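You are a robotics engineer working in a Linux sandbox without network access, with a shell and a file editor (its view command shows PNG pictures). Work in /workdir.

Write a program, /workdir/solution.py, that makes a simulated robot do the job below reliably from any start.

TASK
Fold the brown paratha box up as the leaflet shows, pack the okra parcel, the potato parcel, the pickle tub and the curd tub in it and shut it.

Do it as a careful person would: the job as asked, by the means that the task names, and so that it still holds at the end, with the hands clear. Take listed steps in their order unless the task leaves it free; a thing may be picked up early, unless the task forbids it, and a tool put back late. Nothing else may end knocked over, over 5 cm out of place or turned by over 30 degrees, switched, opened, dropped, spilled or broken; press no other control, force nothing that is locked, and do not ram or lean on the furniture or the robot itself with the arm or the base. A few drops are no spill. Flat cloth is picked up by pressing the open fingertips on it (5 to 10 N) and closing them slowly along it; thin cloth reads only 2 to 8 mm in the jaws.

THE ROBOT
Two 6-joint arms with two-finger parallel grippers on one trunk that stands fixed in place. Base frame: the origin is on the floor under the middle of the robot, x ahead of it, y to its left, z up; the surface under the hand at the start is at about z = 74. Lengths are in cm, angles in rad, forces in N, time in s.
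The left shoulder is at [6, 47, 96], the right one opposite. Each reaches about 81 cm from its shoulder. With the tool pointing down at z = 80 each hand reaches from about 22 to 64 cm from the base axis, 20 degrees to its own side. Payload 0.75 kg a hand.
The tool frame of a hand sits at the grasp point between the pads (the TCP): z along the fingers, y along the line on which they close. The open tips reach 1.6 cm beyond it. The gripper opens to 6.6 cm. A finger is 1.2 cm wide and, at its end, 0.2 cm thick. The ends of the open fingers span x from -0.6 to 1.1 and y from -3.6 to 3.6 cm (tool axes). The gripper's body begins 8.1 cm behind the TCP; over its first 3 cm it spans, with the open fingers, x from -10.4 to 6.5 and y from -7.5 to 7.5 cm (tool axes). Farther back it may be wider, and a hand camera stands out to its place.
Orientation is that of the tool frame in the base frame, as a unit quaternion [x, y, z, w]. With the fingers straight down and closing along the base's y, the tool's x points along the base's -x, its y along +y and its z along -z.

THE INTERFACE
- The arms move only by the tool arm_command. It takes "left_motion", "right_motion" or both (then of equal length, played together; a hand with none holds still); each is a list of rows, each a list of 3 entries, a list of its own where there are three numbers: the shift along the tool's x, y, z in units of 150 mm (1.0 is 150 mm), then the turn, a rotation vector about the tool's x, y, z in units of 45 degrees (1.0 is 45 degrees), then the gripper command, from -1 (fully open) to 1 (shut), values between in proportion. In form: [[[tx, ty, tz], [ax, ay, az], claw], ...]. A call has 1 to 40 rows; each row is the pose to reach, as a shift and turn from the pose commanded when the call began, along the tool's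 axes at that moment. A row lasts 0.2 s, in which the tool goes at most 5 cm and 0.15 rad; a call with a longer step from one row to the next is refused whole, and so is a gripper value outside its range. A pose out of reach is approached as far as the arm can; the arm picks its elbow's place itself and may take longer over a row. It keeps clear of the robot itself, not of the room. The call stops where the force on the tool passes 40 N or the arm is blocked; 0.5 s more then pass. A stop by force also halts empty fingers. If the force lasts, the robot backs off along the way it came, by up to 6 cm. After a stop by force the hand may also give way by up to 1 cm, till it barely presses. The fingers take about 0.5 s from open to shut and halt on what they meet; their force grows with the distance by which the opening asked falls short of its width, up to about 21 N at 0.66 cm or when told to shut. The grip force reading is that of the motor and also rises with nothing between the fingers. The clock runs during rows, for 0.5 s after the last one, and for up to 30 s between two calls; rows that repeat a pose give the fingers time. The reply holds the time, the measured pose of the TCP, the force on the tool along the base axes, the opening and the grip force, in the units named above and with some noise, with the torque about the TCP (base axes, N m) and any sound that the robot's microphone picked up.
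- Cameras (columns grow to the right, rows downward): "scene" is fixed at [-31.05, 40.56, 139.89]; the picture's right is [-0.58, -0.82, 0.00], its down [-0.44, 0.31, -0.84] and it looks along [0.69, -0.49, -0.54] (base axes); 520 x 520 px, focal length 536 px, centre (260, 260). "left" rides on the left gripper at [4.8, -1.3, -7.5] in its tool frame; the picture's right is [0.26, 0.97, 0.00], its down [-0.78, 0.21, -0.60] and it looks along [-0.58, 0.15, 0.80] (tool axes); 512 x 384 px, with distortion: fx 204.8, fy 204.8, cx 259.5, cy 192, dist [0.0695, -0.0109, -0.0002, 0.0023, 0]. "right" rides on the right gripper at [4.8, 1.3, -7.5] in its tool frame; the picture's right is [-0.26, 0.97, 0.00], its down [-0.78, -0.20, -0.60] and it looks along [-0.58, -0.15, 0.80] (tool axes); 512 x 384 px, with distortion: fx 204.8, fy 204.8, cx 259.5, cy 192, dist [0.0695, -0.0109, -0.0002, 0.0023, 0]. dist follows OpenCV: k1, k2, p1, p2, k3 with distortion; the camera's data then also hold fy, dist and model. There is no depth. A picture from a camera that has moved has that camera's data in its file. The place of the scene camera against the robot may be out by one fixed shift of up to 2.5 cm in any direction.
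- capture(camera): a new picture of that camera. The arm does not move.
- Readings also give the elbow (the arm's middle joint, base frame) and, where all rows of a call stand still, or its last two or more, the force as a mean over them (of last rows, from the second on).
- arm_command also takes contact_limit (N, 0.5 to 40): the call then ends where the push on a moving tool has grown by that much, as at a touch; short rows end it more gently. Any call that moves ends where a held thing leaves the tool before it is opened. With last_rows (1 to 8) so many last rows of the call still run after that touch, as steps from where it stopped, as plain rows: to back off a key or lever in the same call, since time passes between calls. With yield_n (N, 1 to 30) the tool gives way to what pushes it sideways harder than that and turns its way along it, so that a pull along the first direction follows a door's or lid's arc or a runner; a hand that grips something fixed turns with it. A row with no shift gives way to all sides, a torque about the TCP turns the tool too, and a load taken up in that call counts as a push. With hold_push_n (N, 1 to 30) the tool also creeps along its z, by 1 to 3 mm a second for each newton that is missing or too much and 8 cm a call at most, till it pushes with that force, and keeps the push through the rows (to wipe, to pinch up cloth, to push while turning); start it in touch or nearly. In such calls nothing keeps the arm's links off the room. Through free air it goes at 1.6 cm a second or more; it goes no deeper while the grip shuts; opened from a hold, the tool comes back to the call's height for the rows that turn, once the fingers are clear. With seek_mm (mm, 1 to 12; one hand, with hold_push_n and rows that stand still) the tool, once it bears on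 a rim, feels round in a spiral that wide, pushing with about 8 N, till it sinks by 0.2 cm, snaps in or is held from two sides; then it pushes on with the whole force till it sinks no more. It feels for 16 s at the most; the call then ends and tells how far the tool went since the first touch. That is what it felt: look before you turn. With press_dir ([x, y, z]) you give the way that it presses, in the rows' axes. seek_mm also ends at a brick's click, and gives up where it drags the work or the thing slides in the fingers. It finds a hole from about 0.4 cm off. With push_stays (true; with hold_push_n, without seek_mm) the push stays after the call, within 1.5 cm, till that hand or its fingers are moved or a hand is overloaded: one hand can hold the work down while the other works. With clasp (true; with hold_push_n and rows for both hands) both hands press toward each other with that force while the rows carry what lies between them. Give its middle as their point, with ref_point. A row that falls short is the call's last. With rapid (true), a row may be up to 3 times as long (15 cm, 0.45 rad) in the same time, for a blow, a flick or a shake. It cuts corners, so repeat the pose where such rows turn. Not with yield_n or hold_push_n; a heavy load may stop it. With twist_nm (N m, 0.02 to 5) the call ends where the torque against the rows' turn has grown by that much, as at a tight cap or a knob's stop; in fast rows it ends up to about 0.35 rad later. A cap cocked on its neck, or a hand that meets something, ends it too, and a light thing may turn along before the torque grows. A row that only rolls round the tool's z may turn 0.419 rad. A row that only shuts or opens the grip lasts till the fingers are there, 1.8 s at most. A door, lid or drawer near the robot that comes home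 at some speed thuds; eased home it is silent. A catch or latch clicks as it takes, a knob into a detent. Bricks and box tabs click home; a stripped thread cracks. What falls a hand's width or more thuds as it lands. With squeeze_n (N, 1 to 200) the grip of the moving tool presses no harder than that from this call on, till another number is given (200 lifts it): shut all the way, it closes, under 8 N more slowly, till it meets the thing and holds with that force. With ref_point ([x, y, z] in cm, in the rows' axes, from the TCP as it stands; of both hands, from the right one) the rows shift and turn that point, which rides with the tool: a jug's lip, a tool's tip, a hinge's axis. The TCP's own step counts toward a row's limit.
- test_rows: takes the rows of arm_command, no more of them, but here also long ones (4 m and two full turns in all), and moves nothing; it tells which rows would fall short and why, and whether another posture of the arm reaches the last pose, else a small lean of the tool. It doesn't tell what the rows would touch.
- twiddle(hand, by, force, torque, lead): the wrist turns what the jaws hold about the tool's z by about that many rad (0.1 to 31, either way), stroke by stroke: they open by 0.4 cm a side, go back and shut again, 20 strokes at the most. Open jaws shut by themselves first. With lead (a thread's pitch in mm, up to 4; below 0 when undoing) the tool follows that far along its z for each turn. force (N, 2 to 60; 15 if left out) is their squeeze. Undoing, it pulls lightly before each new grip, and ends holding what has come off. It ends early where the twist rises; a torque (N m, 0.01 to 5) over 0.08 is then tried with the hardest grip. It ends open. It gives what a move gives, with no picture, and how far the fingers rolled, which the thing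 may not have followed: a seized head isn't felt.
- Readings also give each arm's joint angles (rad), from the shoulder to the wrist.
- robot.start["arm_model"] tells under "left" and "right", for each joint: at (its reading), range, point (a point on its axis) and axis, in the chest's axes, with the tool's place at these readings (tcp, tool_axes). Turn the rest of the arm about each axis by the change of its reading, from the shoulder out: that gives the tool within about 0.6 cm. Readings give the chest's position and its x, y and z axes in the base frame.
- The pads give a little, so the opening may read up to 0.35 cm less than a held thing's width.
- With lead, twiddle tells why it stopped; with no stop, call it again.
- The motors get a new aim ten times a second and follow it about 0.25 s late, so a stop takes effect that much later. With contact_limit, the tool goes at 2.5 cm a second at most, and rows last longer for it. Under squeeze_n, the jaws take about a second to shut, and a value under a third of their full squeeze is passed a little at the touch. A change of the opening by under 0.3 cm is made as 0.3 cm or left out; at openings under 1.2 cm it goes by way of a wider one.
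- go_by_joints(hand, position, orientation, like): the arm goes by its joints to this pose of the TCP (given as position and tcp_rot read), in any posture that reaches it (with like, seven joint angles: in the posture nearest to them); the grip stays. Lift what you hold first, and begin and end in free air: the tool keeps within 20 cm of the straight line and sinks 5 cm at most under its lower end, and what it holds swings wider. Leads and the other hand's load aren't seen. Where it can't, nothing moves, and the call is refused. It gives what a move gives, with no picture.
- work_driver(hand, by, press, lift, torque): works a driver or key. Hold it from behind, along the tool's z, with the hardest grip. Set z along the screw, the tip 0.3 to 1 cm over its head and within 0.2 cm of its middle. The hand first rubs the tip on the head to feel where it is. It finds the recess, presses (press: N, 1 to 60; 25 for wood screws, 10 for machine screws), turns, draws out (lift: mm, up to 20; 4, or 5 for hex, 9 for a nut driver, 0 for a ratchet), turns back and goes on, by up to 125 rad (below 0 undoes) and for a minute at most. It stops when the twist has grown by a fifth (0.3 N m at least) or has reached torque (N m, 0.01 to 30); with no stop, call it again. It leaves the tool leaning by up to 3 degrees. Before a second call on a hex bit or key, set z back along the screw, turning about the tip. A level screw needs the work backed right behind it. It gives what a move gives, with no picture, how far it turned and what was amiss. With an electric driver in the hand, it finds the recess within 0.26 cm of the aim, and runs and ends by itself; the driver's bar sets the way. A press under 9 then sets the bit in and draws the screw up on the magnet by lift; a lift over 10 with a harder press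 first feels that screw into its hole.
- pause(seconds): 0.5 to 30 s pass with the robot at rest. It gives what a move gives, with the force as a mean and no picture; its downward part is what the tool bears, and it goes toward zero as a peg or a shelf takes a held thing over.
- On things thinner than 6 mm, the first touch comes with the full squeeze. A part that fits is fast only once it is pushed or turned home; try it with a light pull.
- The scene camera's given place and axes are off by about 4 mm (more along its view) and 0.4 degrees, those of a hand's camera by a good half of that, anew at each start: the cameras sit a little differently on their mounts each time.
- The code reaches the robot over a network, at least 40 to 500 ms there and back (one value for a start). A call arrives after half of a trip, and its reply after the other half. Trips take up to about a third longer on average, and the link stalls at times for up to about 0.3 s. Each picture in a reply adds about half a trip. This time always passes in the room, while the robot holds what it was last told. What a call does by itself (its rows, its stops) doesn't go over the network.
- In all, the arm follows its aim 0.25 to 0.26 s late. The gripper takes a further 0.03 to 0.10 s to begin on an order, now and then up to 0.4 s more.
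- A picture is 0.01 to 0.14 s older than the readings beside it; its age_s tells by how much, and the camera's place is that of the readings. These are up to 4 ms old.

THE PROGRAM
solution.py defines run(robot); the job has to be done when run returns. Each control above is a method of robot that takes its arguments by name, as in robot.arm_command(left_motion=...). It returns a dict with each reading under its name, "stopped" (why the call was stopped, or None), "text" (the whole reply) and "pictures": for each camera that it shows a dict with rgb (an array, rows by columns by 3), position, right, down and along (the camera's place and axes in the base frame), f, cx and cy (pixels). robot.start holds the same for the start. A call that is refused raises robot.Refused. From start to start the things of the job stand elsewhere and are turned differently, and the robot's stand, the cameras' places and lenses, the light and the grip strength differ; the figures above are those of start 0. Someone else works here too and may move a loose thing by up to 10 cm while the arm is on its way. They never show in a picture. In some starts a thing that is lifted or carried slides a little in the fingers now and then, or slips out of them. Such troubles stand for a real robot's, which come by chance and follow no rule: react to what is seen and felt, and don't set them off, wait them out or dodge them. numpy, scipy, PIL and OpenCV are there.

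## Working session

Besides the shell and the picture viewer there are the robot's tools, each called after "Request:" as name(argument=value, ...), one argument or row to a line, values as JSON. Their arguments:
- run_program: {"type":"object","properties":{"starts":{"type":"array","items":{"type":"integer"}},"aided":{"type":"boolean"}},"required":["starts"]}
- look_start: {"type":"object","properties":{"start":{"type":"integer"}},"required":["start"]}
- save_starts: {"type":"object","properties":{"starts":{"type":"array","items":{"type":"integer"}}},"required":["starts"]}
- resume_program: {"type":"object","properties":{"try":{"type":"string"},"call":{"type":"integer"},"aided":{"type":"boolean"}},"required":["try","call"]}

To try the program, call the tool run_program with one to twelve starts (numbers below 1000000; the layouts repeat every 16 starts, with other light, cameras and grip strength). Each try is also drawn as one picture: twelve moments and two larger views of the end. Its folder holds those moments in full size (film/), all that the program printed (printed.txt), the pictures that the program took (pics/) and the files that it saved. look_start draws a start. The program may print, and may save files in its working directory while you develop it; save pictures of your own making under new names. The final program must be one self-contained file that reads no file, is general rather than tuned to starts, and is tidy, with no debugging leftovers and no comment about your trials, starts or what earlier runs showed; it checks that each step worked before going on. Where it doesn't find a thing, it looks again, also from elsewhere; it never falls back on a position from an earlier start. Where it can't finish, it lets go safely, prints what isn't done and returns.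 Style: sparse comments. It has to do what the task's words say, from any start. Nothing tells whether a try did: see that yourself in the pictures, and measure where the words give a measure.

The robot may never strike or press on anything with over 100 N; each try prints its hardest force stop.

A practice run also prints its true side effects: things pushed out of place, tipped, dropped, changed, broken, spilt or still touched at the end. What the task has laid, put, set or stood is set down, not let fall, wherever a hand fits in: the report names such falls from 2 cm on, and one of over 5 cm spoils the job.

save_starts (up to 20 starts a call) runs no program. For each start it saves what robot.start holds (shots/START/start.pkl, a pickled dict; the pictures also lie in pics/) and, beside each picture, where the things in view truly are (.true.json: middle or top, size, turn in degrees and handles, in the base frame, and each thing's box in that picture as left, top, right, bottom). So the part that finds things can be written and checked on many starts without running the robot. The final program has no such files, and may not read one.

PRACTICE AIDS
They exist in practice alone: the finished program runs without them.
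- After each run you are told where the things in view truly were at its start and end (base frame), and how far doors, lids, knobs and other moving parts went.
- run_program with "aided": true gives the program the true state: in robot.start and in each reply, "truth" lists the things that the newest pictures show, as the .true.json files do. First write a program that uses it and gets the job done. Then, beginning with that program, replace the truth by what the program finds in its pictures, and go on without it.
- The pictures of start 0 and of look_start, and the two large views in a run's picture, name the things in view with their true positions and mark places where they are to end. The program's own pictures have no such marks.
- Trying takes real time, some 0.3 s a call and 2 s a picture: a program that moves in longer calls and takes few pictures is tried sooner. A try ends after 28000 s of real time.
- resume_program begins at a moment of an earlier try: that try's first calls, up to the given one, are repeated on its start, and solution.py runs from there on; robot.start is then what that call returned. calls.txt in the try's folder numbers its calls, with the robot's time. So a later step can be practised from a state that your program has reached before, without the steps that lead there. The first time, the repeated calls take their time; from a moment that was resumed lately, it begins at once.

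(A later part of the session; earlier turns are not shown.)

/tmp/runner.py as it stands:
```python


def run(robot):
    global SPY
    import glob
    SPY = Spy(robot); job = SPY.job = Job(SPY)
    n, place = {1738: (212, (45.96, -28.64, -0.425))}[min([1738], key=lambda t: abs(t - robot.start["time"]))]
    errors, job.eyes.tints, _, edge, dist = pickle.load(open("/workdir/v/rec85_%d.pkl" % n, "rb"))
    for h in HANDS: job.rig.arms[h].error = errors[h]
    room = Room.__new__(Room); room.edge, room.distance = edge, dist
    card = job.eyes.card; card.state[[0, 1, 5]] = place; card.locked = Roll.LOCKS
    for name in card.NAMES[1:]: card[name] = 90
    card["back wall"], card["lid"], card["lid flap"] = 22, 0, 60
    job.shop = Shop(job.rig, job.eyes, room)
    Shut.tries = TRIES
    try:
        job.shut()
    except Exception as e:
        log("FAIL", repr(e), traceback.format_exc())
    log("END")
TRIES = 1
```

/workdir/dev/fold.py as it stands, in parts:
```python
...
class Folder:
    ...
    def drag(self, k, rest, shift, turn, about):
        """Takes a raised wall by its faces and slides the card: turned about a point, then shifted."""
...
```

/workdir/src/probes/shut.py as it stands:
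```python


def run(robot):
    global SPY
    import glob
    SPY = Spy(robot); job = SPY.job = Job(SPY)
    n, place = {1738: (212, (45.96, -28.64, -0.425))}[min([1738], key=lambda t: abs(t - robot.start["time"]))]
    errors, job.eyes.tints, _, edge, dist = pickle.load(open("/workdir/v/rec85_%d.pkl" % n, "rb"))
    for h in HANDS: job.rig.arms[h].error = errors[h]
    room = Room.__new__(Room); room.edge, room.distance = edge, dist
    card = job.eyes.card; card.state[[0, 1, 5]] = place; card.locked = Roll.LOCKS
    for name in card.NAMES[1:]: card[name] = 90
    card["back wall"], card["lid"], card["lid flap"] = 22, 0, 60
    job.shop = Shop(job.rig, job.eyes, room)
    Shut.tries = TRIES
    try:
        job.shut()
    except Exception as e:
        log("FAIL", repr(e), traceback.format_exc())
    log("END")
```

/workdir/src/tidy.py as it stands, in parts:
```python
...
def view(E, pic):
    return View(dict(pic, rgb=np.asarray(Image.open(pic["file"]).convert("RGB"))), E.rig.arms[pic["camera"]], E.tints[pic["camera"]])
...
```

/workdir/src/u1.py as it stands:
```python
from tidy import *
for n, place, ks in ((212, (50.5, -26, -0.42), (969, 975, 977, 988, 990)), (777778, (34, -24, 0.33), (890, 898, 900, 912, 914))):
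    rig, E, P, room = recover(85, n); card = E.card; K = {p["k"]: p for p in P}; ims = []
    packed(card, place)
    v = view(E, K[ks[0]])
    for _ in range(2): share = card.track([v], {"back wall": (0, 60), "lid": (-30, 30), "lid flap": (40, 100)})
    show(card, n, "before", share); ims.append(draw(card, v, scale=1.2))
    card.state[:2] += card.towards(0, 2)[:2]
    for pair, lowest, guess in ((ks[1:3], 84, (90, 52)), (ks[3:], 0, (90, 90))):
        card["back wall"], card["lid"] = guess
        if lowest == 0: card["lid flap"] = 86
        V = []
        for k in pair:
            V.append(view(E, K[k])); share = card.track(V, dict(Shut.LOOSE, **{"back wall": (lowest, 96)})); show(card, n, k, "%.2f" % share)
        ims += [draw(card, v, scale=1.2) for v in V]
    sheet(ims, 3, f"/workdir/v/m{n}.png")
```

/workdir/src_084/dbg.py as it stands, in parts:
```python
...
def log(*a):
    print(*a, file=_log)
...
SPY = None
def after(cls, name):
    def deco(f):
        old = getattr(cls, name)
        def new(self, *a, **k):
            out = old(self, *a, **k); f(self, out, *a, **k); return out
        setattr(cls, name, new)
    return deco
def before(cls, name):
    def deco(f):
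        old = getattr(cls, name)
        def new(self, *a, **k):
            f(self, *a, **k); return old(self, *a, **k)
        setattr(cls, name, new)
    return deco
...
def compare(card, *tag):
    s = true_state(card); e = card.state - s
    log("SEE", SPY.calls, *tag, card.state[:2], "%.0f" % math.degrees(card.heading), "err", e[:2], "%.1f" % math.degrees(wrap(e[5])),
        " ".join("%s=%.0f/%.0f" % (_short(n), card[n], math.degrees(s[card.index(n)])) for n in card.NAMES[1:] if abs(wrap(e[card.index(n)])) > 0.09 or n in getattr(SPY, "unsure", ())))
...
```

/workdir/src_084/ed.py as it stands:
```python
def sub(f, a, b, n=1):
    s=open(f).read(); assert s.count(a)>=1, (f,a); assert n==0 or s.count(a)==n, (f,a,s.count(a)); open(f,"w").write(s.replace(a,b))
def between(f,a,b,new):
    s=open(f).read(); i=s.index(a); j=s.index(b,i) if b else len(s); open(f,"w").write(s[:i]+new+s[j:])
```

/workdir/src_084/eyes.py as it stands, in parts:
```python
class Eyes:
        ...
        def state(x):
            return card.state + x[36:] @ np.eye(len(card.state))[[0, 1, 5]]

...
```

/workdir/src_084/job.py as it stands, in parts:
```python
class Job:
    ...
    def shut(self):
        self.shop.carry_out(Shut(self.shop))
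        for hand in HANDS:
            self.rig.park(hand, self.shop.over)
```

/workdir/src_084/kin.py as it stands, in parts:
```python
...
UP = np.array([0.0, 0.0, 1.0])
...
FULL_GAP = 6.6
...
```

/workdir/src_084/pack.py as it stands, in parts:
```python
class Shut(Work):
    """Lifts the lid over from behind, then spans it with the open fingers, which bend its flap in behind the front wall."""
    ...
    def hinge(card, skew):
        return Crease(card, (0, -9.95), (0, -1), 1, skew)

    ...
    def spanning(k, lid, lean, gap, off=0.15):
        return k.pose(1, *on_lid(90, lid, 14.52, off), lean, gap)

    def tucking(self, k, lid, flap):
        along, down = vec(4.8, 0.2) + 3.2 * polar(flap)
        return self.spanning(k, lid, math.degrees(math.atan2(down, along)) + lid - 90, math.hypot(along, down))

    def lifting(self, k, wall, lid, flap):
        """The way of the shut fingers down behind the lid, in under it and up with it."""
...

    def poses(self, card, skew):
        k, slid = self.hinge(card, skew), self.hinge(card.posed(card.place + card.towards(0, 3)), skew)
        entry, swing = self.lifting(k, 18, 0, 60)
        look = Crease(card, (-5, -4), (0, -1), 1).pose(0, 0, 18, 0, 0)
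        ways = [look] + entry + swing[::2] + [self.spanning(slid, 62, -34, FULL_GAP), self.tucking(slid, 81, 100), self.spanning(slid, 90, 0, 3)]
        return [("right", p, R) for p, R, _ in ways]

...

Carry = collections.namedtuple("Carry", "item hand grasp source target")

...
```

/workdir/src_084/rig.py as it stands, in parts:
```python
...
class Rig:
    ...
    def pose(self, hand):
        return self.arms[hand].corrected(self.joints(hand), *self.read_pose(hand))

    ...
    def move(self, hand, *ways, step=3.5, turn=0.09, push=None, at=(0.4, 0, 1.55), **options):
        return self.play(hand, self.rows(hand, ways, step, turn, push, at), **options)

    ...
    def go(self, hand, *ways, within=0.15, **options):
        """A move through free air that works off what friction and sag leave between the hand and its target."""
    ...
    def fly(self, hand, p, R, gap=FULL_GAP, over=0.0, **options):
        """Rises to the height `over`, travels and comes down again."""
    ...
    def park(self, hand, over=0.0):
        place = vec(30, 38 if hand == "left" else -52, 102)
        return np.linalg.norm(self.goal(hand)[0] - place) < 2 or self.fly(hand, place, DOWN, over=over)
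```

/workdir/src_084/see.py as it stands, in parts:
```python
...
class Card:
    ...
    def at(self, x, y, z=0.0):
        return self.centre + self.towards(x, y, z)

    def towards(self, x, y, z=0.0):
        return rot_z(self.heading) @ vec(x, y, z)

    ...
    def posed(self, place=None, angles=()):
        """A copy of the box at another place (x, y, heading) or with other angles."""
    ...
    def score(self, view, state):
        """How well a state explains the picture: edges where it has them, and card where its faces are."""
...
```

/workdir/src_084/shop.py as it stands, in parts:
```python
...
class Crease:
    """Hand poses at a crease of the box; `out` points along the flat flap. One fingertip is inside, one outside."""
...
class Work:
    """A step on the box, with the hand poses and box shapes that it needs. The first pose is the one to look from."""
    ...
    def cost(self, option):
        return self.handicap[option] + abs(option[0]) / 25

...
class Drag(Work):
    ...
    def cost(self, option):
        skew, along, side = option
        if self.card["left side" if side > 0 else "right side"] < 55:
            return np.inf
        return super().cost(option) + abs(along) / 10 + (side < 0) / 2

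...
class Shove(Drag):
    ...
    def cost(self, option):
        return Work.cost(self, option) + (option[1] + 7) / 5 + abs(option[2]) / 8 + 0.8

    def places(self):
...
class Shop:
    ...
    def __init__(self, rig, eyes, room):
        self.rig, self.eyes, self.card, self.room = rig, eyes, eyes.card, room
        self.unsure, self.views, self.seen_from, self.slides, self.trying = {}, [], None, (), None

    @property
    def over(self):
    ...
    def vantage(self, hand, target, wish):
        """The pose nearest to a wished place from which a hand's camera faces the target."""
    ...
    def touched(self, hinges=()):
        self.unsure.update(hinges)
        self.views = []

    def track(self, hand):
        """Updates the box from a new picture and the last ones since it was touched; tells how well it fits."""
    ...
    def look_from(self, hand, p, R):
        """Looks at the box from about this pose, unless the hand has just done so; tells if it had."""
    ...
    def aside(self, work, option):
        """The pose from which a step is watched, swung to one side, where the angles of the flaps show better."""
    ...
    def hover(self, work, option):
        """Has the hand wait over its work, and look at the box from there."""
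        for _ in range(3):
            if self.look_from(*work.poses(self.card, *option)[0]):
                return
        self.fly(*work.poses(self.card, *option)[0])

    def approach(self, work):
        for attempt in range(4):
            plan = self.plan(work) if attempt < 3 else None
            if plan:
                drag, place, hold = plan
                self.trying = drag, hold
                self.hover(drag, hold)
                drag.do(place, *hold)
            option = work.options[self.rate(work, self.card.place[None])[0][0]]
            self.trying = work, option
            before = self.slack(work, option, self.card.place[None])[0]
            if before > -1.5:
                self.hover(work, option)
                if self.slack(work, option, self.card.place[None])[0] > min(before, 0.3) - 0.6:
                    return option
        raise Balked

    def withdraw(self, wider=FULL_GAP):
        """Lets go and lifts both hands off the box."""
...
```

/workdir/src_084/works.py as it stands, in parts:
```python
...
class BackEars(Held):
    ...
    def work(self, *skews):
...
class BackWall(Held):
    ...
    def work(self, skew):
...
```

```bash
cd /workdir/src; nproc; free -g | head -2; cat items.py; cat t11.py; cat lib.py | head -60; ls /workdir/runs/085_start212; ls /workdir/v/rec*; grep -n "def on_lid" -A8 works.py
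```

```text
2
               total        used        free      shared  buff/cache   available
Mem:               3           0           3           0           0           3


class Top:
    """A picture cast onto a level plane, in square cells."""

    def __init__(self, view, middle, half, cell):
        self.cell = cell
        self.points = np.mgrid[-half:half:cell, -half:half:cell, 0:1].transpose(1, 2, 3, 0)[:, :, 0] + middle
        pixels = view.project(self.points)
        self.light, self.red, self.yellow = (view.sample(image, pixels) for image in view.colours)
        rays = self.points - view.p
        self.seen = view.sample(view.open, pixels) * (np.hypot(rays[..., 0], rays[..., 1]) < -1.4 * rays[..., 2])
        self.grey = self.tinted(-0.17, -0.24, 0.16) * np.clip(4 * (self.light + 0.1), 0, 1)

    def tinted(self, red, yellow, within):
        return self.seen * np.clip(2 - 1.5 * np.hypot(self.red - red, self.yellow - yellow) / within, 0, 1)

    def stencil(self, heading):
        """Distances from the middle along and across a heading."""
        x, y = np.mgrid[-int(3 / self.cell):int(3 / self.cell) + 1, -int(3 / self.cell):int(3 / self.cell) + 1] * self.cell
        return np.abs(x * math.cos(heading) + y * math.sin(heading)), np.abs(y * math.cos(heading) - x * math.sin(heading))

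    def within(self, margin):
        return np.clip(0.5 + margin / self.cell, 0, 1)

    def mean(self, image, weights):
        return cv2.filter2D(np.float32(image), -1, np.float32(weights / weights.sum()), borderType=cv2.BORDER_CONSTANT)


class Item:
    """A thing to pack. Its place is x, y, the height of its foot and the heading of the label on its top."""

    def __init__(self, name, slot):
        self.name, self.slot, self.place, self.score = name, slot, None, 0

    def outline(self, places, *margins):
        """Points that cover the thing at each of these places."""
        grid = np.mgrid[-1:2, -1:1.1:0.5, 0:1].reshape(3, -1).T * vec(*np.add(self.HALF, self.RADIUS) + margins, 0)
        return places[:, None, :3] + grid @ rot_z(-places[:, 3])

    def apart(self, points):
        """How far points lie outside the thing, as seen from above."""
        local = np.abs((points[..., :2] - self.place[:2]) @ rot_z(self.place[3])[:2, :2]) - self.HALF
        return np.linalg.norm(np.maximum(local, 0), axis=-1) + np.minimum(local.max(-1), 0) - self.RADIUS

    def match(self, view, middle, half, cell, headings):
        top = Top(view, middle, half, cell)
        features = self.features(top)
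        scores = np.array([self.likeness(top, *features, *top.stencil(heading)) for heading in headings])
        k, i, j = np.unravel_index(scores.argmax(), scores.shape)
        return scores[k, i, j], top.points[i, j], headings[k]

    def spot(self, view, near, reach):
        """The score and the place of the best match round a place whose height the thing has."""
        _, middle, heading = self.match(view, near[:3] + self.HEIGHT * UP, reach + 3, 0.25, np.radians(np.arange(0, 180, 15)))
        score, middle, heading = self.match(view, middle, 3.5, 0.1, heading + np.radians(np.arange(-10, 11, 2)))
        return score, vec(*middle[:2], near[2], heading)


class Parcel(Item):
    HALF, RADIUS, WIDTH, HEIGHT, TURNS = (2.2, 6.25), 0, 4.4, 2.4, np.radians([0, 180])

    def __init__(self, name, slot, tint):
        super().__init__(name, slot)
        self.tint = tint

    def features(self, top):
        return top.tinted(*self.tint, 0.45), top.grey

    @staticmethod
    def likeness(top, label, foil, u, v):
        inside = top.within(np.minimum(1.6 - u, 1.12 - v))
        rim = top.within(np.minimum(1.95 - u, 1.6 - v)) - inside
        return (top.mean(label, inside) - top.mean(label, rim)) * np.minimum(2 * top.mean(foil, (u < 1.6) * (v > 1.6) * (v < 2.5)), 1)


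class Tub(Item):
    HALF, RADIUS, WIDTH, HEIGHT, TURNS = (0, 0), 2.5, 5.0, 2.8, np.radians(np.arange(0, 360, 30))


class Pickle(Tub):
    @staticmethod
    def features(top):
        return [top.seen * np.clip(3 * (top.red - top.yellow - 0.3), 0, 1), top.seen]

    @staticmethod
    def likeness(top, red, seen, u, v):
        label = top.within(np.minimum(1.9 - u, 0.65 - v))
        return top.mean(red, top.within(2.45 - np.hypot(u, v)) - label) * top.mean(seen - red, label)


class Curd(Tub):
    def features(self, top):
        paper = cv2.morphologyEx(top.light, cv2.MORPH_CLOSE, np.ones((2 * int(0.5 / top.cell) + 1,) * 2))
        white = top.tinted(-0.17, -0.24, 0.16) * np.clip(5 * (paper - 0.2), 0, 1)
        ink = np.clip((paper - top.light - 0.03) / 0.12, 0, 1)
        gx, gy = np.gradient(top.light, top.cell)
        outline = np.zeros_like(ink)
        for x, y in map(polar, range(0, 360, 15)):
            step = cv2.dilate(np.float32(np.clip(np.abs(x * gx + y * gy) / (np.hypot(gx, gy) + 0.03), 0, 1) ** 4), np.ones((2, 2)))
            outline += np.roll(step, np.round(-self.RADIUS / top.cell * vec(x, y)).astype(int), (0, 1)) / 24
        return white * ink, white * (1 - ink), np.minimum(outline / 0.5, 1)

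    @staticmethod
    def likeness(top, ink, white, outline, u, v):
        text = top.within(np.minimum(1.85 - u, 0.6 - v))
        lid = top.within(2.4 - np.hypot(u, v)) - text
        return 1.3 * top.mean(ink, text) * top.mean(white, lid) ** 2 * outline


def order():
    return [Parcel("okra parcel", (0, -5.8, 90), (-0.82, 0.34)), Parcel("potato parcel", (0, 0.05, 90), (0.44, 0.5)),
            Pickle("pickle tub", (3.7, 5.5, 0)), Curd("curd tub", (-3.7, 5.5, 0))]
"""smoke test with a robot that follows its commands"""
from lib import *
import traceback
class Refused(Exception): pass
class Bot:
    Refused=Refused
    def __init__(s,i):
        s.start=start(i); s.r={k:v for k,v in s.start.items() if k not in("pictures","arm_model")}
        s.arms={h:Arm(h,s.start) for h in HANDS}
        s.q={h:np.array(s.r[h+"_joint angles"])[Arm.USED] for h in HANDS}
        s.calls=s.rows=s.pics=0; s.width={h:0 for h in HANDS}; s.click=0; s.worst=9; s.where=""
    def arm_command(s,left_motion=None,right_motion=None,**kw):
        h="left" if left_motion else "right"; m=left_motion or right_motion
        assert 1<=len(m)<=40
        a=s.arms[h]; p0,R0=a.forward(s.q[h]); p,R=p0,R0
        for t,w,c in m:
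            p1,R1=p0+R0@np.array(t)*15,R0@rot(np.array(w)*math.pi/4)
            assert np.linalg.norm(p1-p)<=5 and np.linalg.norm(rotvec(R.T@R1))<=0.15 and -1<=c<=1 and np.isfinite(t+w).all()
            p,R=p1,R1; s.q[h],spare=a.inverse(p,R,s.q[h])
            lim=min(14*np.minimum(s.q[h]-a.range[:,0],a.range[:,1]-s.q[h]).min(),spare,a.off_trunk(p,R)+0.5)
            if lim<0: print("      LIMIT",s.calls,h,p,"%.1f"%lim,s.q[h],[f.name for f in traceback.extract_stack()[-7:-2]]) if s.where!=s.calls else 0; s.where=s.calls
        q=np.zeros(7); q[Arm.USED]=s.q[h]; s.calls+=1; s.rows+=len(m)
        s.r=dict(s.r,stopped=None,text="heard: click, click" if s.click else ""); s.r[h+"_joint angles"]=list(q); s.r[h+"_position"]=list(p)
        s.r[h+"_finger_gap"]=max(min(3.3-3.39*c,6.6),s.width[h]); s.r[h+"_finger_force"]=9; s.r[h+"_ft_force"]=[0,0,20]
        return s.r
    def go_by_joints(s,hand,position,orientation,like):
        s.q[hand]=np.array(like)[Arm.USED]; s.calls+=1
        s.r=dict(s.r,stopped=None,text=""); s.r[hand+"_joint angles"]=list(like); s.r[hand+"_position"]=list(position); return s.r
class V:
    def __init__(s): s.clear=s.bare=np.ones((9,9))
    def project(s,p): return p[...,:2]*0+4
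    sample=staticmethod(View.sample)
def view(self,hand): B.pics+=1; return V()
Eyes.view=view
Arm.give=lambda *a:np.zeros(6)
Arm.droop=lambda *a:(np.zeros(6),np.zeros(6))
Card.track=lambda self,view,unsure:0.9
def spot(self,view,near,reach):
    t=TRUE[self.name]
    if np.linalg.norm(t[:2]-near[:2])>reach+1: return 0,vec(*near[:3],0)
    return 0.9,vec(*t[:2],near[2],t[3])
Item.spot=spot
Pack.recheck=lambda *a:None
_b=Pack.bring
def bring(self,hand,item,p,R):
    B.width[hand]=B.r[hand+"_finger_gap"]=item.WIDTH; ok=_b(self,hand,item,p,R); B.width[hand]=0
    return ok
Pack.bring=bring
_rc=Pack.recheck
def recheck(self,view): TRUE[self.last[0].name]=self.last[4].copy()
Pack.recheck=recheck
_r=Pack.route
def route(self,item):
    t=time.time(); w=self.last=_r(self,item); print("      route",w[0].name,w[1],w[2],w[3]*(1,1,1,57.3),w[4]*(1,1,1,57.3),"%.1fs"%(time.time()-t)); return w
Pack.route=route
_l=Roll.latch
def latch(self,*a):
    B.click=1; r=_l(self,*a); B.click=0; return r
Roll.latch=latch
_h=Held.do
def hdo(self,*o): _h(self,*o)
Held.do=hdo
_p=Shop.plan
def plan(self,work):
    t=time.time(); pl=_p(self,work); b,s,m=self.rate(work,self.card.place[None]); room=self.room_for(work.shapes,self.card.place[None])[0]
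    if pl or s[0]<0.3 or room<0: print("   ",work.title[-22:],work.options[b[0]],"slack %.1f room %.1f"%(s[0],room),*(("->",np.round(pl[1]*(1,1,57.3)),pl[2]) if pl else ()),"%.1fs"%(time.time()-t))
    return pl
Shop.plan=plan
for i in map(int,sys.argv[1].split(',')):
    B=Bot(i); J=Job(B); room=Room.__new__(Room); room.edge,room.distance,J.eyes.card.state,err=pickle.load(open(f'/tmp/room{i}.pkl','rb'))
    T=pickle.load(open(f'/tmp/truth{i}.pkl','rb'))
    TRUE={n:vec(*T[n]["centre"][:2],74,math.radians(T[n].get("yaw",0))) for n in [o.name for o in order()]}
    for h in HANDS: J.rig.arms[h].error=err[h]; J.rig.give_up(h)
    J.shop=Shop(J.rig,J.eyes,room); print(i,J.eyes.card.place*(1,1,57.3))
    out=[]
    for s in J.steps[1:]:
        c=B.calls,B.rows,B.pics
        try: s()
        except Exception: traceback.print_exc(limit=-3); break
        out.append("%s %d/%d/%d"%(s.__name__,B.calls-c[0],B.rows-c[1],B.pics-c[2]))
    print("  ",*out)
"""Offline harness."""
import os, sys, pickle, glob, time, json
D = os.path.dirname(os.path.abspath(__file__))
for _f in os.environ.get("PARTS", "kin.py rig.py see.py eyes.py room.py shop.py works.py items.py pack.py job.py").split():
    if os.path.exists(f"{D}/{_f}"): exec(compile(open(f"{D}/{_f}").read(), _f, "exec"))
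np.set_printoptions(precision=2, suppress=True, linewidth=200)
def start(i): return pickle.load(open(f"/workdir/shots/{i % 16}/start.pkl", "rb"))
class Fake:
    def __init__(s, i): s.start = start(i)
def load(f):
    d = pickle.load(open(f, "rb"))
    if d["pic"]["rgb"].ndim < 3: d["pic"]["rgb"] = cv2.imdecode(d["pic"]["rgb"], 1)
    return d
def true_state(card, T):
    b = T["brown paratha box"]; s = np.zeros(len(card.state))
    s[:2] = b["centre"][:2]; s[5] = wrap(math.radians(b["yaw"] + 180))
    for n in card.NAMES[1:]:
        if n in T: s[card.index(n)] = math.radians(T[n].get("now", 0))
    return s
def replay(run, i, last=20):
    fs = sorted(glob.glob(f"/workdir/runs/{run:03d}_start{i}/p*.pkl"))[:last]
    ds = [load(f) for f in fs]
    rig = Rig(Fake(i)); E = Eyes(rig)
    for h in HANDS: rig.arms[h].error = ds[-1]["error"][h]
    E.card.state = ds[-1]["state"]
    V = [View(d["pic"], rig.arms[d["pic"]["camera"]], E.tints[d["pic"]["camera"]]) for d in ds if d["pic"]["camera"] in HANDS]
    return rig, E, V, ds[-1]["truth"]
def view_of(f, i):
    d = load(f); h = d["pic"]["camera"]; arm = Arm(h, start(i)); arm.error = d["error"][h]
    return View(d["pic"], arm, d["tints"].astype(float)), d
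def draw(card, view, state=None, scale=1.5, extra=()):
    im = cv2.resize(view.rgb[:, :, ::-1] * (0.6 + 0.4 * view.clear[..., None]), None, fx=scale, fy=scale, interpolation=cv2.INTER_CUBIC).clip(0, 255).astype(np.uint8)
    for s, col in [(card.state if state is None else state, (0, 255, 0))] + [(e, (0, 0, 255)) for e in extra]:
        for q in card.outline_in(view, s)[1]: cv2.circle(im, tuple(int(v) for v in np.round((q + .5) * scale - .5)), 1, col, -1)
    return im[::-1, ::-1].copy()
def sheet(ims, cols, out="/workdir/v/m.png"):
    ims = list(ims) + [ims[0] * 0] * (-len(ims) % cols)
    cv2.imwrite(out, np.vstack([np.hstack(ims[i:i + cols]) for i in range(0, len(ims), cols)]))
calls.txt
film
film.png
pics
printed.txt
solution.py
/workdir/v/rec85_212.pkl
/workdir/v/rec85_777778.pkl
442:def on_lid(wall, lid, distance, off=0.0):
443-    """A place on the lid's outside, as seen along the back wall's lower crease."""
444-    return 5.28 * polar(wall) + distance * polar(wall + lid) + off * polar(wall + lid - 90) + (0, 0.1)
445-
446-
447-def lid_end(card):
448-    return on_lid(card["back wall"], card["lid"], 19.22)
```

```bash
cd /workdir/src; time python3 u1.py; cat ends.py; tail -5 /workdir/runs/085_start213/calls.txt | cut -c1-200; ls /workdir/runs/085_start213/film | tail -5
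```

```text
212 before 0.9732441471571907 [ 45.96 -28.64 -24.34] bw=22 l=-0 lf=60 lbe=90 llw=90 rbe=91 rlw=90
212 975 0.96 [ 47.75 -24.46 -24.79] bw=89 l=53 lf=62 lbe=90 llw=90 rbe=91 rlw=90
212 977 0.98 [ 47.73 -24.52 -25.08] bw=92 l=50 lf=63 lbe=90 llw=90 rbe=90 rlw=90
212 988 0.96 [ 47.66 -24.6  -24.23] bw=60 l=89 lf=86 lbe=90 llw=90 rbe=90 rlw=90
212 990 0.89 [ 47.63 -24.64 -24.5 ] bw=64 l=85 lf=84 lbe=90 llw=90 rbe=91 rlw=90
777778 before 0.9697986577181208 [ 34.83 -25.36  18.46] bw=20 l=0 lf=60 lbe=90 llw=90 rbe=89 rlw=89
777778 898 0.96 [ 33.4  -20.63  17.71] bw=87 l=53 lf=64 lbe=90 llw=90 rbe=89 rlw=90
777778 900 0.92 [ 33.4  -20.63  18.06] bw=86 l=54 lf=64 lbe=90 llw=90 rbe=89 rlw=91
777778 912 0.98 [ 33.34 -20.52  18.06] bw=91 l=91 lf=7 lbe=90 llw=90 rbe=89 rlw=91
777778 914 0.97 [ 33.29 -20.55  18.08] bw=88 l=93 lf=12 lbe=90 llw=90 rbe=89 rlw=91
import sys, glob, re, os
from PIL import Image, ImageDraw
run, back = sys.argv[1], int(sys.argv[2])
dirs = sorted(glob.glob("/workdir/runs/%03d_start*" % int(run)), key=lambda d: int(d.split("start")[1]))
if len(sys.argv) > 3: dirs = [d for d in dirs if d.split("start")[1] in sys.argv[3].split(",")]
W, H = 512, 384
sheet = Image.new("RGB", (W * 4, H * ((len(dirs) + 3) // 4)))
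for i, d in enumerate(dirs):
    fs = sorted(glob.glob(d + "/pics/*.png"), key=lambda f: int(os.path.basename(f).split("_")[0]))
    if back < 0:
        im = Image.open(sorted(glob.glob(d + "/film/*.png"))[-1]).crop((120, 100, 520, 400)).resize((W, H)); name = "end"
    else:
        f = fs[-1 - back]; im = Image.open(f).resize((W, H)); name = os.path.basename(f)
    ImageDraw.Draw(im).text((4, 4), d.split("_")[1] + " " + name, fill=(255, 255, 0))
    sheet.paste(im, (W * (i % 4), H * (i // 4)))
sheet.save("/workdir/v/" + (os.environ.get("OUT") or "m") + ".png")
892 1570.8 s capture
893 1573.1 s arm_command
894 1573.3 s capture
895 1577.2 s arm_command
896 1580.5 s arm_command
07_743s.png
08_915s.png
09_1069s.png
10_1317s.png
11_1581s.png
real	0m8.172s
user	0m8.143s
sys	0m0.168s
```

```bash
cd /workdir/src; PYTHONPATH=.:$PYTHONPATH python3 - <<'EOF'
from ed import *
between("pack.py", "    def poses(self, card, skew):\n        k, slid", "Carry = collections", '''    def tucks(self, card, skew):
        k = self.hinge(card, skew)
        return [("right", p, R) for p, R, _ in (self.spanning(k, 70, 5, FULL_GAP), self.tucking(k, 80, 120), self.spanning(k, 90, 0, 3))]

    def poses(self, card, skew):
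        slid = card if self.shop.covered else card.posed(card.place + card.towards(0, self.SLIDE))
        lid = (card["back wall"], card["lid"]) if self.shop.covered else (18, 0)
        entry, swing = self.lifting(self.hinge(card, skew), *lid, 60)
        look = Crease(card, (-5, -4), (0, -1), 1).pose(0, 0, 18, 0, 0)
        ways = [look] + entry + swing[::2] + [self.spanning(self.hinge(slid, skew), 62, -34, FULL_GAP)]
        return [("right", p, R) for p, R, _ in ways] + self.tucks(slid, skew)

    def observe(self, lowest, *guesses):
        """Has the left hand look at the lid from two places in front of the box; tells if it was made out."""
        card, shop, views, fits = self.card, self.shop, [], []
        for place in self.LOOKOUTS:
            shop.fly("left", *shop.vantage("left", card.at(0, 3, 3), card.at(*place)))
            views.append(shop.eyes.view("left"))
        self.rig.park("left", shop.over)
        for wall, lid in guesses:
            fit = card.posed(angles={"back wall": wall, "lid": lid})
            for count in (1, 2):
                share = fit.track(views[:count], dict(self.LOOSE, **{"back wall": (lowest, 96)}))
            if share >= shop.SEEN:
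                fits.append((sum(fit.score(view, fit.state) for view in views), fit.state))
        if fits:
            card.state = max(fits, key=lambda fit: fit[0])[1]
        return bool(fits)

    def look(self, option):
        """A lid that is up hides the box from above, and has just been observed from the front."""
        if not self.shop.covered:
            super().look(option)

    def done(self):
        """The lid stays down only with its flap inside."""
        return self.card["back wall"] + self.card["lid"] > 173

    def do(self, skew):
        card, shop = self.card, self.shop
        k = self.hinge(card, skew)
        entry, swing = self.lifting(k, card["back wall"], card["lid"], card["lid flap"])
        shop.fly("right", *entry[0])
        self.go(*entry[1:], squeeze_n=200, within=0.3)
        try:
            self.move(*swing, step=1.5)
            self.move(*(self.spanning(k, 62, -34, gap) for gap in (0, 3, FULL_GAP)))
            card.state[:2] += card.towards(0, 0 if shop.covered else 2)[:2]
            card["back wall"], card["lid"] = 90, 52
            if not self.observe(84, (90, 52)):
                raise Balked
            self.tuck(skew)
        except Balked:
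            shop.withdraw()

    def tuck(self, lifted):
        """The box slides as the lid is lifted, so the hand's sideways lean is chosen anew."""
        reach = {skew: self.shop.reach(self.tucks(self.card, skew), np.zeros((1, 3)))[0] for skew in range(-24, 25, 6)}
        skew = max(reach, key=lambda skew: min(reach[skew], 0.8) - abs(skew - lifted) / 40)
        stations = zip(np.linspace(lifted, skew, 3), (62, 66, 70), (-34, -10, 5))
        self.go(*(self.spanning(self.hinge(self.card, way), lid, lean, FULL_GAP) for way, lid, lean in stations), step=0.8)
        k = self.hinge(self.card, skew)
        for stations in (((70, 75), (70, 90), (70, 105), (70, 120)), ((75, 120), (80, 120)), ((81, 100),)):
            self.move(*(self.tucking(k, *station) for station in stations), step=0.3)
            if self.rig.pose("right")[0][2] > self.tucking(k, *stations[-1])[0][2] + 1:
                raise Balked
        self.move(*(self.spanning(k, *station) for station in ((82, 12, 5.6), (82, -8, 5.6), (85, -5, 3), (90, 0, 3))), step=0.6)
        self.move(*[self.spanning(k, 90, 0, 3)] * 2, push=-8 * UP)
        self.card["lid"], self.card["lid flap"] = 90, 86
        self.move(self.spanning(k, 90, 0, 3, 2), step=1)
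        self.move(self.spanning(k, 90, 0, 3, 14))

    def check(self, option):
        if self.observe(0, (90, 90), (88, 62), self.SPRUNG):
            return self.done()
        self.card["back wall"], self.card["lid"] = self.SPRUNG
        self.shop.touched(self.LOOSE)
        return False


''')
EOF
cat ed.py; sed -n 1,30p pack.py; grep -n "Carry = " -B6 -A3 pack.py
```

```text
def sub(f, a, b, n=1):
    s=open(f).read(); assert s.count(a)>=1, (f,a); assert n==0 or s.count(a)==n, (f,a,s.count(a)); open(f,"w").write(s.replace(a,b))
def between(f,a,b,new):
    s=open(f).read(); i=s.index(a); j=s.index(b,i) if b else len(s); open(f,"w").write(s[:i]+new+s[j:])


class Shut(Work):
    """Lifts the lid over from behind, then spans it with the open fingers, which bend its flap in behind the front wall."""

    title, tries = "shut the lid with its flaps inside", 5
    options = [(0,), (12,), (24,), (-12,)]
    shapes = [{}, {"back wall": 90, "lid": 20}, {"front wall": 0}]  # the last stands for the box sliding forward
    SWING = [(25, 10, 16), (45, 14, 14), (65, 16, 11), (80, 18, 9), (90, 20, 8), (90, 35, 9), (90, 50, 12), (90, 62, 14.5)]
    LOOKOUTS = (7, 25, 19), (-10, 24, 22)
    LOOSE, SPRUNG = {"back wall": (0, 96), "lid": (15, 99), "lid flap": (0, 99)}, (25, 38)

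    @staticmethod
    def hinge(card, skew):
        return Crease(card, (0, -9.95), (0, -1), 1, skew)

    @staticmethod
    def spanning(k, lid, lean, gap, off=0.15):
        return k.pose(1, *on_lid(90, lid, 14.52, off), lean, gap)

    def tucking(self, k, lid, flap):
        along, down = vec(4.8, 0.2) + 3.2 * polar(flap)
        return self.spanning(k, lid, math.degrees(math.atan2(down, along)) + lid - 90, math.hypot(along, down))

    def lifting(self, k, wall, lid, flap):
        """The way of the shut fingers down behind the lid, in under it and up with it."""
        swing = [station for station in self.SWING if sum(station[:2]) > min(wall + lid + 5, 135)]
        under, end = on_lid(wall, lid, swing[0][2], 3), on_lid(wall, lid, 19.22)
        if wall + lid < 30:
            under = vec(21, np.clip(end[1] - 1.2, 0.5, 1.5))
109-            return self.done()
110-        self.card["back wall"], self.card["lid"] = self.SPRUNG
111-        self.shop.touched(self.LOOSE)
112-        return False
113-
114-
115:Carry = collections.namedtuple("Carry", "item hand grasp source target")
116-
117-
118-class Pack(Shut):
```

```bash
cd /workdir/src; PYTHONPATH=.:$PYTHONPATH python3 - <<'EOF'
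from ed import *
sub("pack.py", '''    LOOKOUTS = (7, 25, 19), (-10, 24, 22)
''', '''    SLIDE, LOOKOUTS = 5, ((7, 25, 19), (-10, 24, 22))
''')
sub("pack.py", '''            if not self.observe(84, (90, 52)):
                raise Balked
            self.tuck(skew)
        except Balked:
            shop.withdraw()
''', '''            if not self.observe(84, (90, 52)) or self.done():
                raise Balked
            self.tuck(skew)
        except Balked:
            card["back wall"], card["lid"] = self.SPRUNG
            shop.withdraw()
            self.rig.park("right", shop.over)
''')
sub("pack.py", '''    def do(self, skew):
        for item in self.items:''', '''    def do(self, skew):
        self.shop.laden = True
        for item in self.items:''')
sub("shop.py", '''    def check(self, option):
        self.shop.look_from(*self.shop.aside(self, option))
        self.shop.hover(self, option)
''', '''    def look(self, option):
        self.shop.hover(self, option)

    def check(self, option):
        self.shop.look_from(*self.shop.aside(self, option))
        self.look(option)
''')
sub("shop.py", '''"right side"] < 55:
            return np.inf''', '''"right side"] < 55 or self.shop.covered:
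            return np.inf''')
sub("shop.py", '''        return Work.cost(self, option) + (option[1] + 7) / 5 + abs(option[2]) / 8 + 0.8
''', '''        return np.inf if self.shop.laden else Work.cost(self, option) + (option[1] + 7) / 5 + abs(option[2]) / 8 + 0.8
''')
sub("shop.py", '''        self.unsure, self.views, self.seen_from, self.slides, self.trying = {}, [], None, (), None

''', '''        self.unsure, self.views, self.seen_from, self.slides, self.trying, self.laden = {}, [], None, (), None, False

    @property
    def covered(self):
        return self.laden and self.card["back wall"] + self.card["lid"] > 75

''')
sub("shop.py", '''                self.hover(drag, hold)
''', '''                drag.look(hold)
''')
sub("shop.py", '''                self.hover(work, option)
                if self.slack''', '''                work.look(option)
                if self.slack''')
sub("probes/shut.py", "    Shut.tries = TRIES\n", "    Shut.tries = TRIES; job.shop.laden = True\n")
EOF
grep -n "hover" *.py | grep -v "^[a-z][0-9]" | head -20
cat > /tmp/runner_tail.py <<'EOF'
@after(Shut, "observe")
def _(w, ok, *a): SPY.unsure = tuple(Shut.LOOSE); compare(w.card, "observe", ok)
@before(Shut, "tuck")
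def _(w, lifted): log("TUCK lifted", lifted, {s: round(float(w.shop.reach(w.tucks(w.card, s), np.zeros((1, 3)))[0]), 1) for s in range(-24, 25, 6)})
EOF
(cat /tmp/runner_tail.py probes/shut.py; echo "TRIES = 5") > /tmp/runner.py; ./mk.sh kin.py rig.py see.py eyes.py room.py shop.py works.py items.py pack.py job.py dbg.py /tmp/runner.py; cat mk.sh; ls /tmp/room*.pkl | wc -l
```

```text
dbg.py:106:@before(Shop, "hover")
shop.py:54:        self.shop.hover(self, option)
shop.py:303:    def hover(self, work, option):
works.py:214:        self.shop.hover(self, option)
#!/bin/bash
cd /workdir/src; cat "$@" > ../solution.py; python3 -m py_compile ../solution.py
16
```

```bash
cd /workdir/src; (cat /tmp/runner_tail.py probes/shut.py; echo "TRIES = 3"; echo "Shop.plan = lambda *a: None") > /tmp/runner.py; ./mk.sh kin.py rig.py see.py eyes.py room.py shop.py works.py items.py pack.py job.py dbg.py /tmp/runner.py; sed -n 208,218p works.py
```

```text
        return [(self.hand, *self.pose(card, way, *station)[1][:2]) for station in stations]

    def done(self):
        return self.card[self.name] > 55

    def check(self, option):
        self.shop.hover(self, option)
        return self.done() or super().check(option)

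    def do(self, _, way):
        def pose(finger, height):
```

Request:
resume_program(
  try="085_start212",
  call=902,
  aided=true,
)

```text
start 212: the program ran to its end; ended at 1809 s after 26 calls; force stops 0; side effects: none; picture: runs/089_start212/film.png
truly, at the start (base frame, cm): brown paratha box middle [43.6, -25.6, 74.1], turned 175.0 degrees; okra parcel middle [63.8, 14.5, 75.6], turned 148.0 degrees; brown paratha box inside top [43.6, -25.7, 74.2], turned 175.0 degrees; potato parcel middle [58.0, 18.1, 75.6], turned 150.0 degrees; pickle tub middle [57.5, 3.9, 75.8], turned 149.0 degrees; curd tub middle [51.4, 7.7, 75.8], turned 149.0 degrees; brown paratha box right side middle [31.4, -24.5, 74.1], turned to 0.0 degrees (shut 90.0, open 0.0); brown paratha box right front ear middle [32.6, -11.9, 74.1], turned to -0.0 degrees (shut 90.0, open 0.0); brown paratha box front wall middle [44.7, -13.1, 74.1], turned to -0.0 degrees (shut 90.0, open 0.0); brown paratha box wall top middle [45.0, -10.2, 74.1], turned to -0.0 degrees (shut 90.0, open 0.0); brown paratha box inner wall middle [45.2, -7.5, 74.1], turned to -0.0 degrees (shut 90.0, open 0.0); brown paratha box right back ear middle [30.4, -36.9, 74.1], turned to 0.0 degrees (shut 90.0, open 0.0); brown paratha box left side middle [55.8, -26.7, 74.1], turned to 0.0 degrees (shut 90.0, open 0.0); brown paratha box back wall middle [42.5, -38.1, 74.1], turned to -0.0 degrees (shut 90.0, open 0.0); brown paratha box left front ear middle [56.9, -14.1, 74.1], turned to -0.0 degrees (shut 90.0, open 0.0); brown paratha box left back ear middle [54.6, -39.1, 74.1], turned to 0.0 degrees (shut 90.0, open 0.0)
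truly, at the end (base frame, cm): brown paratha box middle [48.3, -23.9, 74.1], turned 156.0 degrees; brown paratha box back wall middle [44.2, -33.1, 76.7], turned to 87.8 degrees (shut 90.0, open 0.0); brown paratha box lid middle [48.1, -24.4, 79.0], turned to 93.7 degrees (shut 90.0, open 0.0); brown paratha box right lid wing middle [40.0, -20.4, 76.9], turned to 96.5 degrees (shut 90.0, open 0.0); brown paratha box right side middle [39.5, -20.0, 76.7], turned to 89.4 degrees (shut 90.0, open 0.0); brown paratha box left side middle [57.1, -27.9, 76.7], turned to 89.5 degrees (shut 90.0, open 0.0)
truly, parts that move: brown paratha box right side turns from 90 (shut) to 0 (open) degrees: 0 at the start, 0 to 89.4 on the way, 89.4 at the end; brown paratha box right front ear turns from 90 (shut) to 0 (open) degrees: -0 at the start, -0 to 89.6 on the way, 89.6 at the end; brown paratha box front wall turns from 90 (shut) to 0 (open) degrees: -0 at the start, -0 to 89.5 on the way, 89.5 at the end; brown paratha box wall top turns from 90 (shut) to 0 (open) degrees: -0 at the start, -0 to 85.3 on the way, 85.1 at the end; brown paratha box inner wall turns from 90 (shut) to 0 (open) degrees: -0 at the start, -0 to 94.1 on the way, 94.1 at the end; brown paratha box right back ear turns from 90 (shut) to 0 (open) degrees: 0 at the start, 0 to 90 on the way, 89.6 at the end; brown paratha box left side turns from 90 (shut) to 0 (open) degrees: 0 at the start, 0 to 89.5 on the way, 89.5 at the end; brown paratha box back wall turns from 90 (shut) to 0 (open) degrees: -0 at the start, -0 to 90.5 on the way, 87.8 at the end
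```

```bash
cd /workdir; cut -c1-230 runs/089_start212/log.txt; cat runs/089_start212/printed.txt
```

```text
SEE 3 r1 share 0.89 [ 45.79 -28.66] -23 err [-0.71 -0.66] 0.4 rlw=91/97
4 t1745.5 r 15 at [ 31.94 -62.97  91.17] err [-0.13  0.04  0.07] [0.1 0.2 0.1] F [-0.2 -0.8  3.1] gap 1.36 0.1 | [46.5, -28.0, 74.1] -23  bw=21 lbe=90 llw=98 ls=90 l=2 lf=61 rbe=90 rlw=97 rs=89
5 t1747.6 r 6 at [ 33.86 -58.53  76.65] err [-0.03  0.11  0.05] [0.1 0.1 0.4] F [ 1.1 -1.3  1.7] gap 0.0 18.5 | [46.5, -28.0, 74.1] -23  bw=21 iw=94 lbe=90 llw=98 ls=90 l=2 lf=61 rbe=90 rlw=97 rs=89
6 t1755.0 r 32 at [ 46.96 -27.35  87.75] err [-0.06 -0.17  0.02] [ 0.1 -0.  -0.4] F [-3.9 -2.7  0.9] gap 0.0 18.3 | [48.4, -23.9, 74.1] -24  bw=90 lbe=90 llw=98 ls=90 l=47 lf=62 rbe=90 rlw=97 rs=89 wt=85 MOVED okra parcel [46.1, -
7 t1756.5 r 3 at [ 47.97 -24.77  89.56] err [-0.11 -0.12 -0.02] [ 0.1 -0.1 -0. ] F [-3.2 -1.7  0.6] gap 6.48 0.0 | [48.4, -23.8, 74.1] -24  bw=90 fw=90 iw=94 llw=98 ls=90 l=50 lf=61 rlw=97 rs=89 wt=85
8 t1761.0 l 18 at [50.48 -0.56 92.78] err [-0.17 -0.12 -0.22] [ 0.5 -0.1 -0.2] F [-2.6  2.1  1.1] gap 6.51 0.0 | [48.4, -23.8, 74.1] -24  bw=90 fw=90 iw=94 llw=98 ls=90 l=50 lf=61 rlw=97 rs=89 wt=85
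10 t1764.7 l 10 at [46.42 -0.87 95.11] err [-0.15 -0.05 -0.89] [ 0.6  0.4 -0.2] F [ 6.8 -3.3  0.3] gap 6.51 0.0 | [48.4, -23.8, 74.1] -24  bw=90 fw=90 iw=94 llw=98 ls=90 l=50 lf=61 rlw=97 rs=89 wt=85
12 t1768.8 l 12 at [ 29.93  38.1  102.12] err [-0.07  0.1   0.12] [-0.2 -0.2  0.2] F [ 3.1 -0.3  1.5] gap 6.51 0.0 | [48.4, -23.8, 74.1] -24  bw=90 fw=90 iw=94 llw=98 ls=90 l=50 lf=61 rlw=97 rs=89 wt=85
SEE 12 observe True [ 47.78 -24.23] -25 err [-0.62 -0.43] -1.3 bw=91/90 l=50/50 lf=62/61 llw=90/98 rlw=91/97
TUCK lifted -12 {-24: 1.2, -18: -0.0, -12: -1.0, -6: -1.8, 0: -2.7, 6: -3.5, 12: -4.3, 18: -5.2, 24: -5.9}
13 t1773.8 r 16 at [ 50.86 -17.82  85.96] err [-0.12  0.08 -0.02] [ 0.4 -0.1  0.1] F [-4.5 -4.5  0.7] gap 6.48 0.1 | [48.4, -23.8, 74.1] -24  bw=90 fw=90 iw=94 llw=98 ls=90 l=69 lf=63 rlw=97 rs=89 wt=85
14 t1776.3 r 8 at [ 50.61 -18.38  85.29] err [-0.06  0.18  0.01] [0.3 0.  0. ] F [-5.  -4.6  0.8] gap 4.37 1.1 | [48.4, -23.8, 74.1] -24  bw=86 fw=90 iw=94 llw=98 ls=90 l=74 lf=110 rlw=97 rs=89 wt=85
15 t1779.6 r 12 at [ 50.83 -17.65  82.35] err [-0.16  0.21 -0.01] [ 0.2  0.1 -0.1] F [-6.  -5.8  1.5] gap 4.37 0.9 | [48.3, -23.9, 74.1] -24  bw=87 fw=90 iw=94 llw=98 ls=90 l=82 lf=112 rlw=96 rs=89 wt=85
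16 t1781.0 r 2 at [ 50.98 -17.51  81.69] err [-0.22 -0.08 -0.34] [-0.4  0.6  0.2] F [ 7.8  7.3 -0.7] gap 5.36 0.1 | [48.3, -23.9, 74.1] -24  bw=87 fw=89 iw=94 llw=98 ls=90 l=83 lf=98 rlw=96 rs=89 wt=85
17 t1784.7 r 14 at [ 50.48 -18.91  81.34] err [-0.07 -0.09  0.02] [ 0.2  0.1 -0.1] F [-4.2 -3.8  1.4] gap 3.04 0.1 | [48.3, -23.9, 74.1] -24  bw=88 fw=90 iw=94 llw=98 ls=90 l=91 lf=89 rlw=96 rs=89 wt=85
18 t1786.0 r 2 at [ 50.26 -19.    80.46] err [-0.29 -0.18 -0.85] [-0.4  0.9 -0. ] F [-0.2 -0.1  1.9] gap 3.01 0.0 | [48.3, -23.9, 74.1] -24  bw=88 fw=90 iw=94 llw=98 ls=90 l=94 lf=86 rlw=96 rs=89 wt=85
19 t1787.3 r 2 at [ 50.37 -18.87  82.82] err [-0.17 -0.05 -0.34] [-0.2  0.5 -0.2] F [ 0.6 -0.3 -2.8] gap 3.04 0.0 | [48.3, -23.9, 74.1] -24  bw=88 fw=90 iw=94 llw=98 ls=90 l=94 lf=86 rlw=96 rs=89 wt=85
20 t1789.1 r 4 at [ 50.4  -18.81  94.87] err [-0.15  0.01 -0.29] [-0.1  0.3 -0.3] F [ 0.7  0.4 -3.2] gap 3.04 0.1 | [48.3, -23.9, 74.1] -24  bw=88 fw=90 iw=94 llw=98 ls=90 l=94 lf=86 rlw=96 rs=89 wt=85
21 t1792.8 l 14 at [52.59  4.45 92.89] err [-0.19  0.06 -0.11] [0.7 0.1 0.1] F [-8.2  3.6 -0.2] gap 6.51 0.1 | [48.3, -23.9, 74.1] -24  fw=90 iw=94 llw=98 ls=90 l=94 lf=86 rlw=96 rs=89 wt=85
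23 t1795.5 l 5 at [48.88  1.76 95.63] err [-0.1   0.01 -0.37] [ 0.3  0.1 -0.4] F [ 4.4 -3.1 -0.5] gap 6.51 0.1 | [48.3, -23.9, 74.1] -24  bw=88 fw=90 iw=94 llw=98 ls=90 l=94 lf=86 rlw=96 rs=89 wt=85
25 t1799.3 l 11 at [ 29.98  37.94 102.03] err [-0.02 -0.06  0.03] [ 0.  -0.3 -0.3] F [ 4.3 -0.7  1. ] gap 6.51 0.1 | [48.3, -23.9, 74.1] -24  bw=88 fw=90 iw=94 llw=98 ls=90 l=94 lf=86 rlw=96 rs=89 wt=85
SEE 25 observe True [ 47.81 -24.06] -25 err [-0.49 -0.16] -0.7 bw=90/88 l=92/94 lf=79/86 llw=90/98 rlw=91/96
26 t1808.7 r 13 at [ 29.94 -52.   102.19] err [-0.06  0.    0.19] [-0.3 -0.5  0.2] F [ 3.3 -1.5 -0.3] gap 6.54 0.0 | [48.3, -23.9, 74.1] -24  bw=88 lbe=90 llw=98 ls=90 l=94 rbe=90 rlw=96 rs=89
END
```

```bash
cd /workdir/src; (cat /tmp/runner_tail.py probes/shut.py; echo "TRIES = 3") > /tmp/runner.py; ./mk.sh kin.py rig.py see.py eyes.py room.py shop.py works.py items.py pack.py job.py dbg.py /tmp/runner.py
```

```text
(no output)
```

Request:
resume_program(
  try="085_start212",
  call=902,
  aided=true,
)

```text
start 212: the program ran to its end; ended at 1828 s after 35 calls; force stops 0; side effects: none; picture: runs/090_start212/film.png
truly, at the start (base frame, cm): brown paratha box middle [43.6, -25.6, 74.1], turned 175.0 degrees; okra parcel middle [63.8, 14.5, 75.6], turned 148.0 degrees; brown paratha box inside top [43.6, -25.7, 74.2], turned 175.0 degrees; potato parcel middle [58.0, 18.1, 75.6], turned 150.0 degrees; pickle tub middle [57.5, 3.9, 75.8], turned 149.0 degrees; curd tub middle [51.4, 7.7, 75.8], turned 149.0 degrees; brown paratha box right side middle [31.4, -24.5, 74.1], turned to 0.0 degrees (shut 90.0, open 0.0); brown paratha box right front ear middle [32.6, -11.9, 74.1], turned to -0.0 degrees (shut 90.0, open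 0.0); brown paratha box front wall middle [44.7, -13.1, 74.1], turned to -0.0 degrees (shut 90.0, open 0.0); brown paratha box wall top middle [45.0, -10.2, 74.1], turned to -0.0 degrees (shut 90.0, open 0.0); brown paratha box inner wall middle [45.2, -7.5, 74.1], turned to -0.0 degrees (shut 90.0, open 0.0); brown paratha box right back ear middle [30.4, -36.9, 74.1], turned to 0.0 degrees (shut 90.0, open 0.0); brown paratha box left side middle [55.8, -26.7, 74.1], turned to 0.0 degrees (shut 90.0, open 0.0); brown paratha box back wall middle [42.5, -38.1, 74.1], turned to -0.0 degrees (shut 90.0, open 0.0); brown paratha box left front ear middle [56.9, -14.1, 74.1], turned to -0.0 degrees (shut 90.0, open 0.0); brown paratha box left back ear middle [54.6, -39.1, 74.1], turned to 0.0 degrees (shut 90.0, open 0.0)
truly, at the end (base frame, cm): brown paratha box inside top [40.2, -20.8, 74.2], turned -175.0 degrees; brown paratha box right back ear middle [34.2, -31.0, 76.7], turned to 89.6 degrees (shut 90.0, open 0.0); brown paratha box back wall middle [41.0, -30.7, 76.7], turned to 87.8 degrees (shut 90.0, open 0.0); brown paratha box right lid wing middle [31.2, -21.6, 77.0], turned to 96.5 degrees (shut 90.0, open 0.0); brown paratha box lid middle [40.2, -21.2, 79.1], turned to 93.3 degrees (shut 90.0, open 0.0); brown paratha box right side middle [30.6, -21.5, 76.7], turned to 89.4 degrees (shut 90.0, open 0.0)
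truly, parts that move: brown paratha box right side turns from 90 (shut) to 0 (open) degrees: 0 at the start, 0 to 89.4 on the way, 89.4 at the end; brown paratha box right front ear turns from 90 (shut) to 0 (open) degrees: -0 at the start, -0 to 89.6 on the way, 89.6 at the end; brown paratha box front wall turns from 90 (shut) to 0 (open) degrees: -0 at the start, -0 to 89.5 on the way, 89.5 at the end; brown paratha box wall top turns from 90 (shut) to 0 (open) degrees: -0 at the start, -0 to 85.3 on the way, 85 at the end; brown paratha box inner wall turns from 90 (shut) to 0 (open) degrees: -0 at the start, -0 to 94.1 on the way, 94.1 at the end; brown paratha box right back ear turns from 90 (shut) to 0 (open) degrees: 0 at the start, 0 to 89.6 on the way, 89.6 at the end; brown paratha box left side turns from 90 (shut) to 0 (open) degrees: 0 at the start, 0 to 89.7 on the way, 89.7 at the end; brown paratha box back wall turns from 90 (shut) to 0 (open) degrees: -0 at the start, -0 to 90.5 on the way, 87.8 at the end
```

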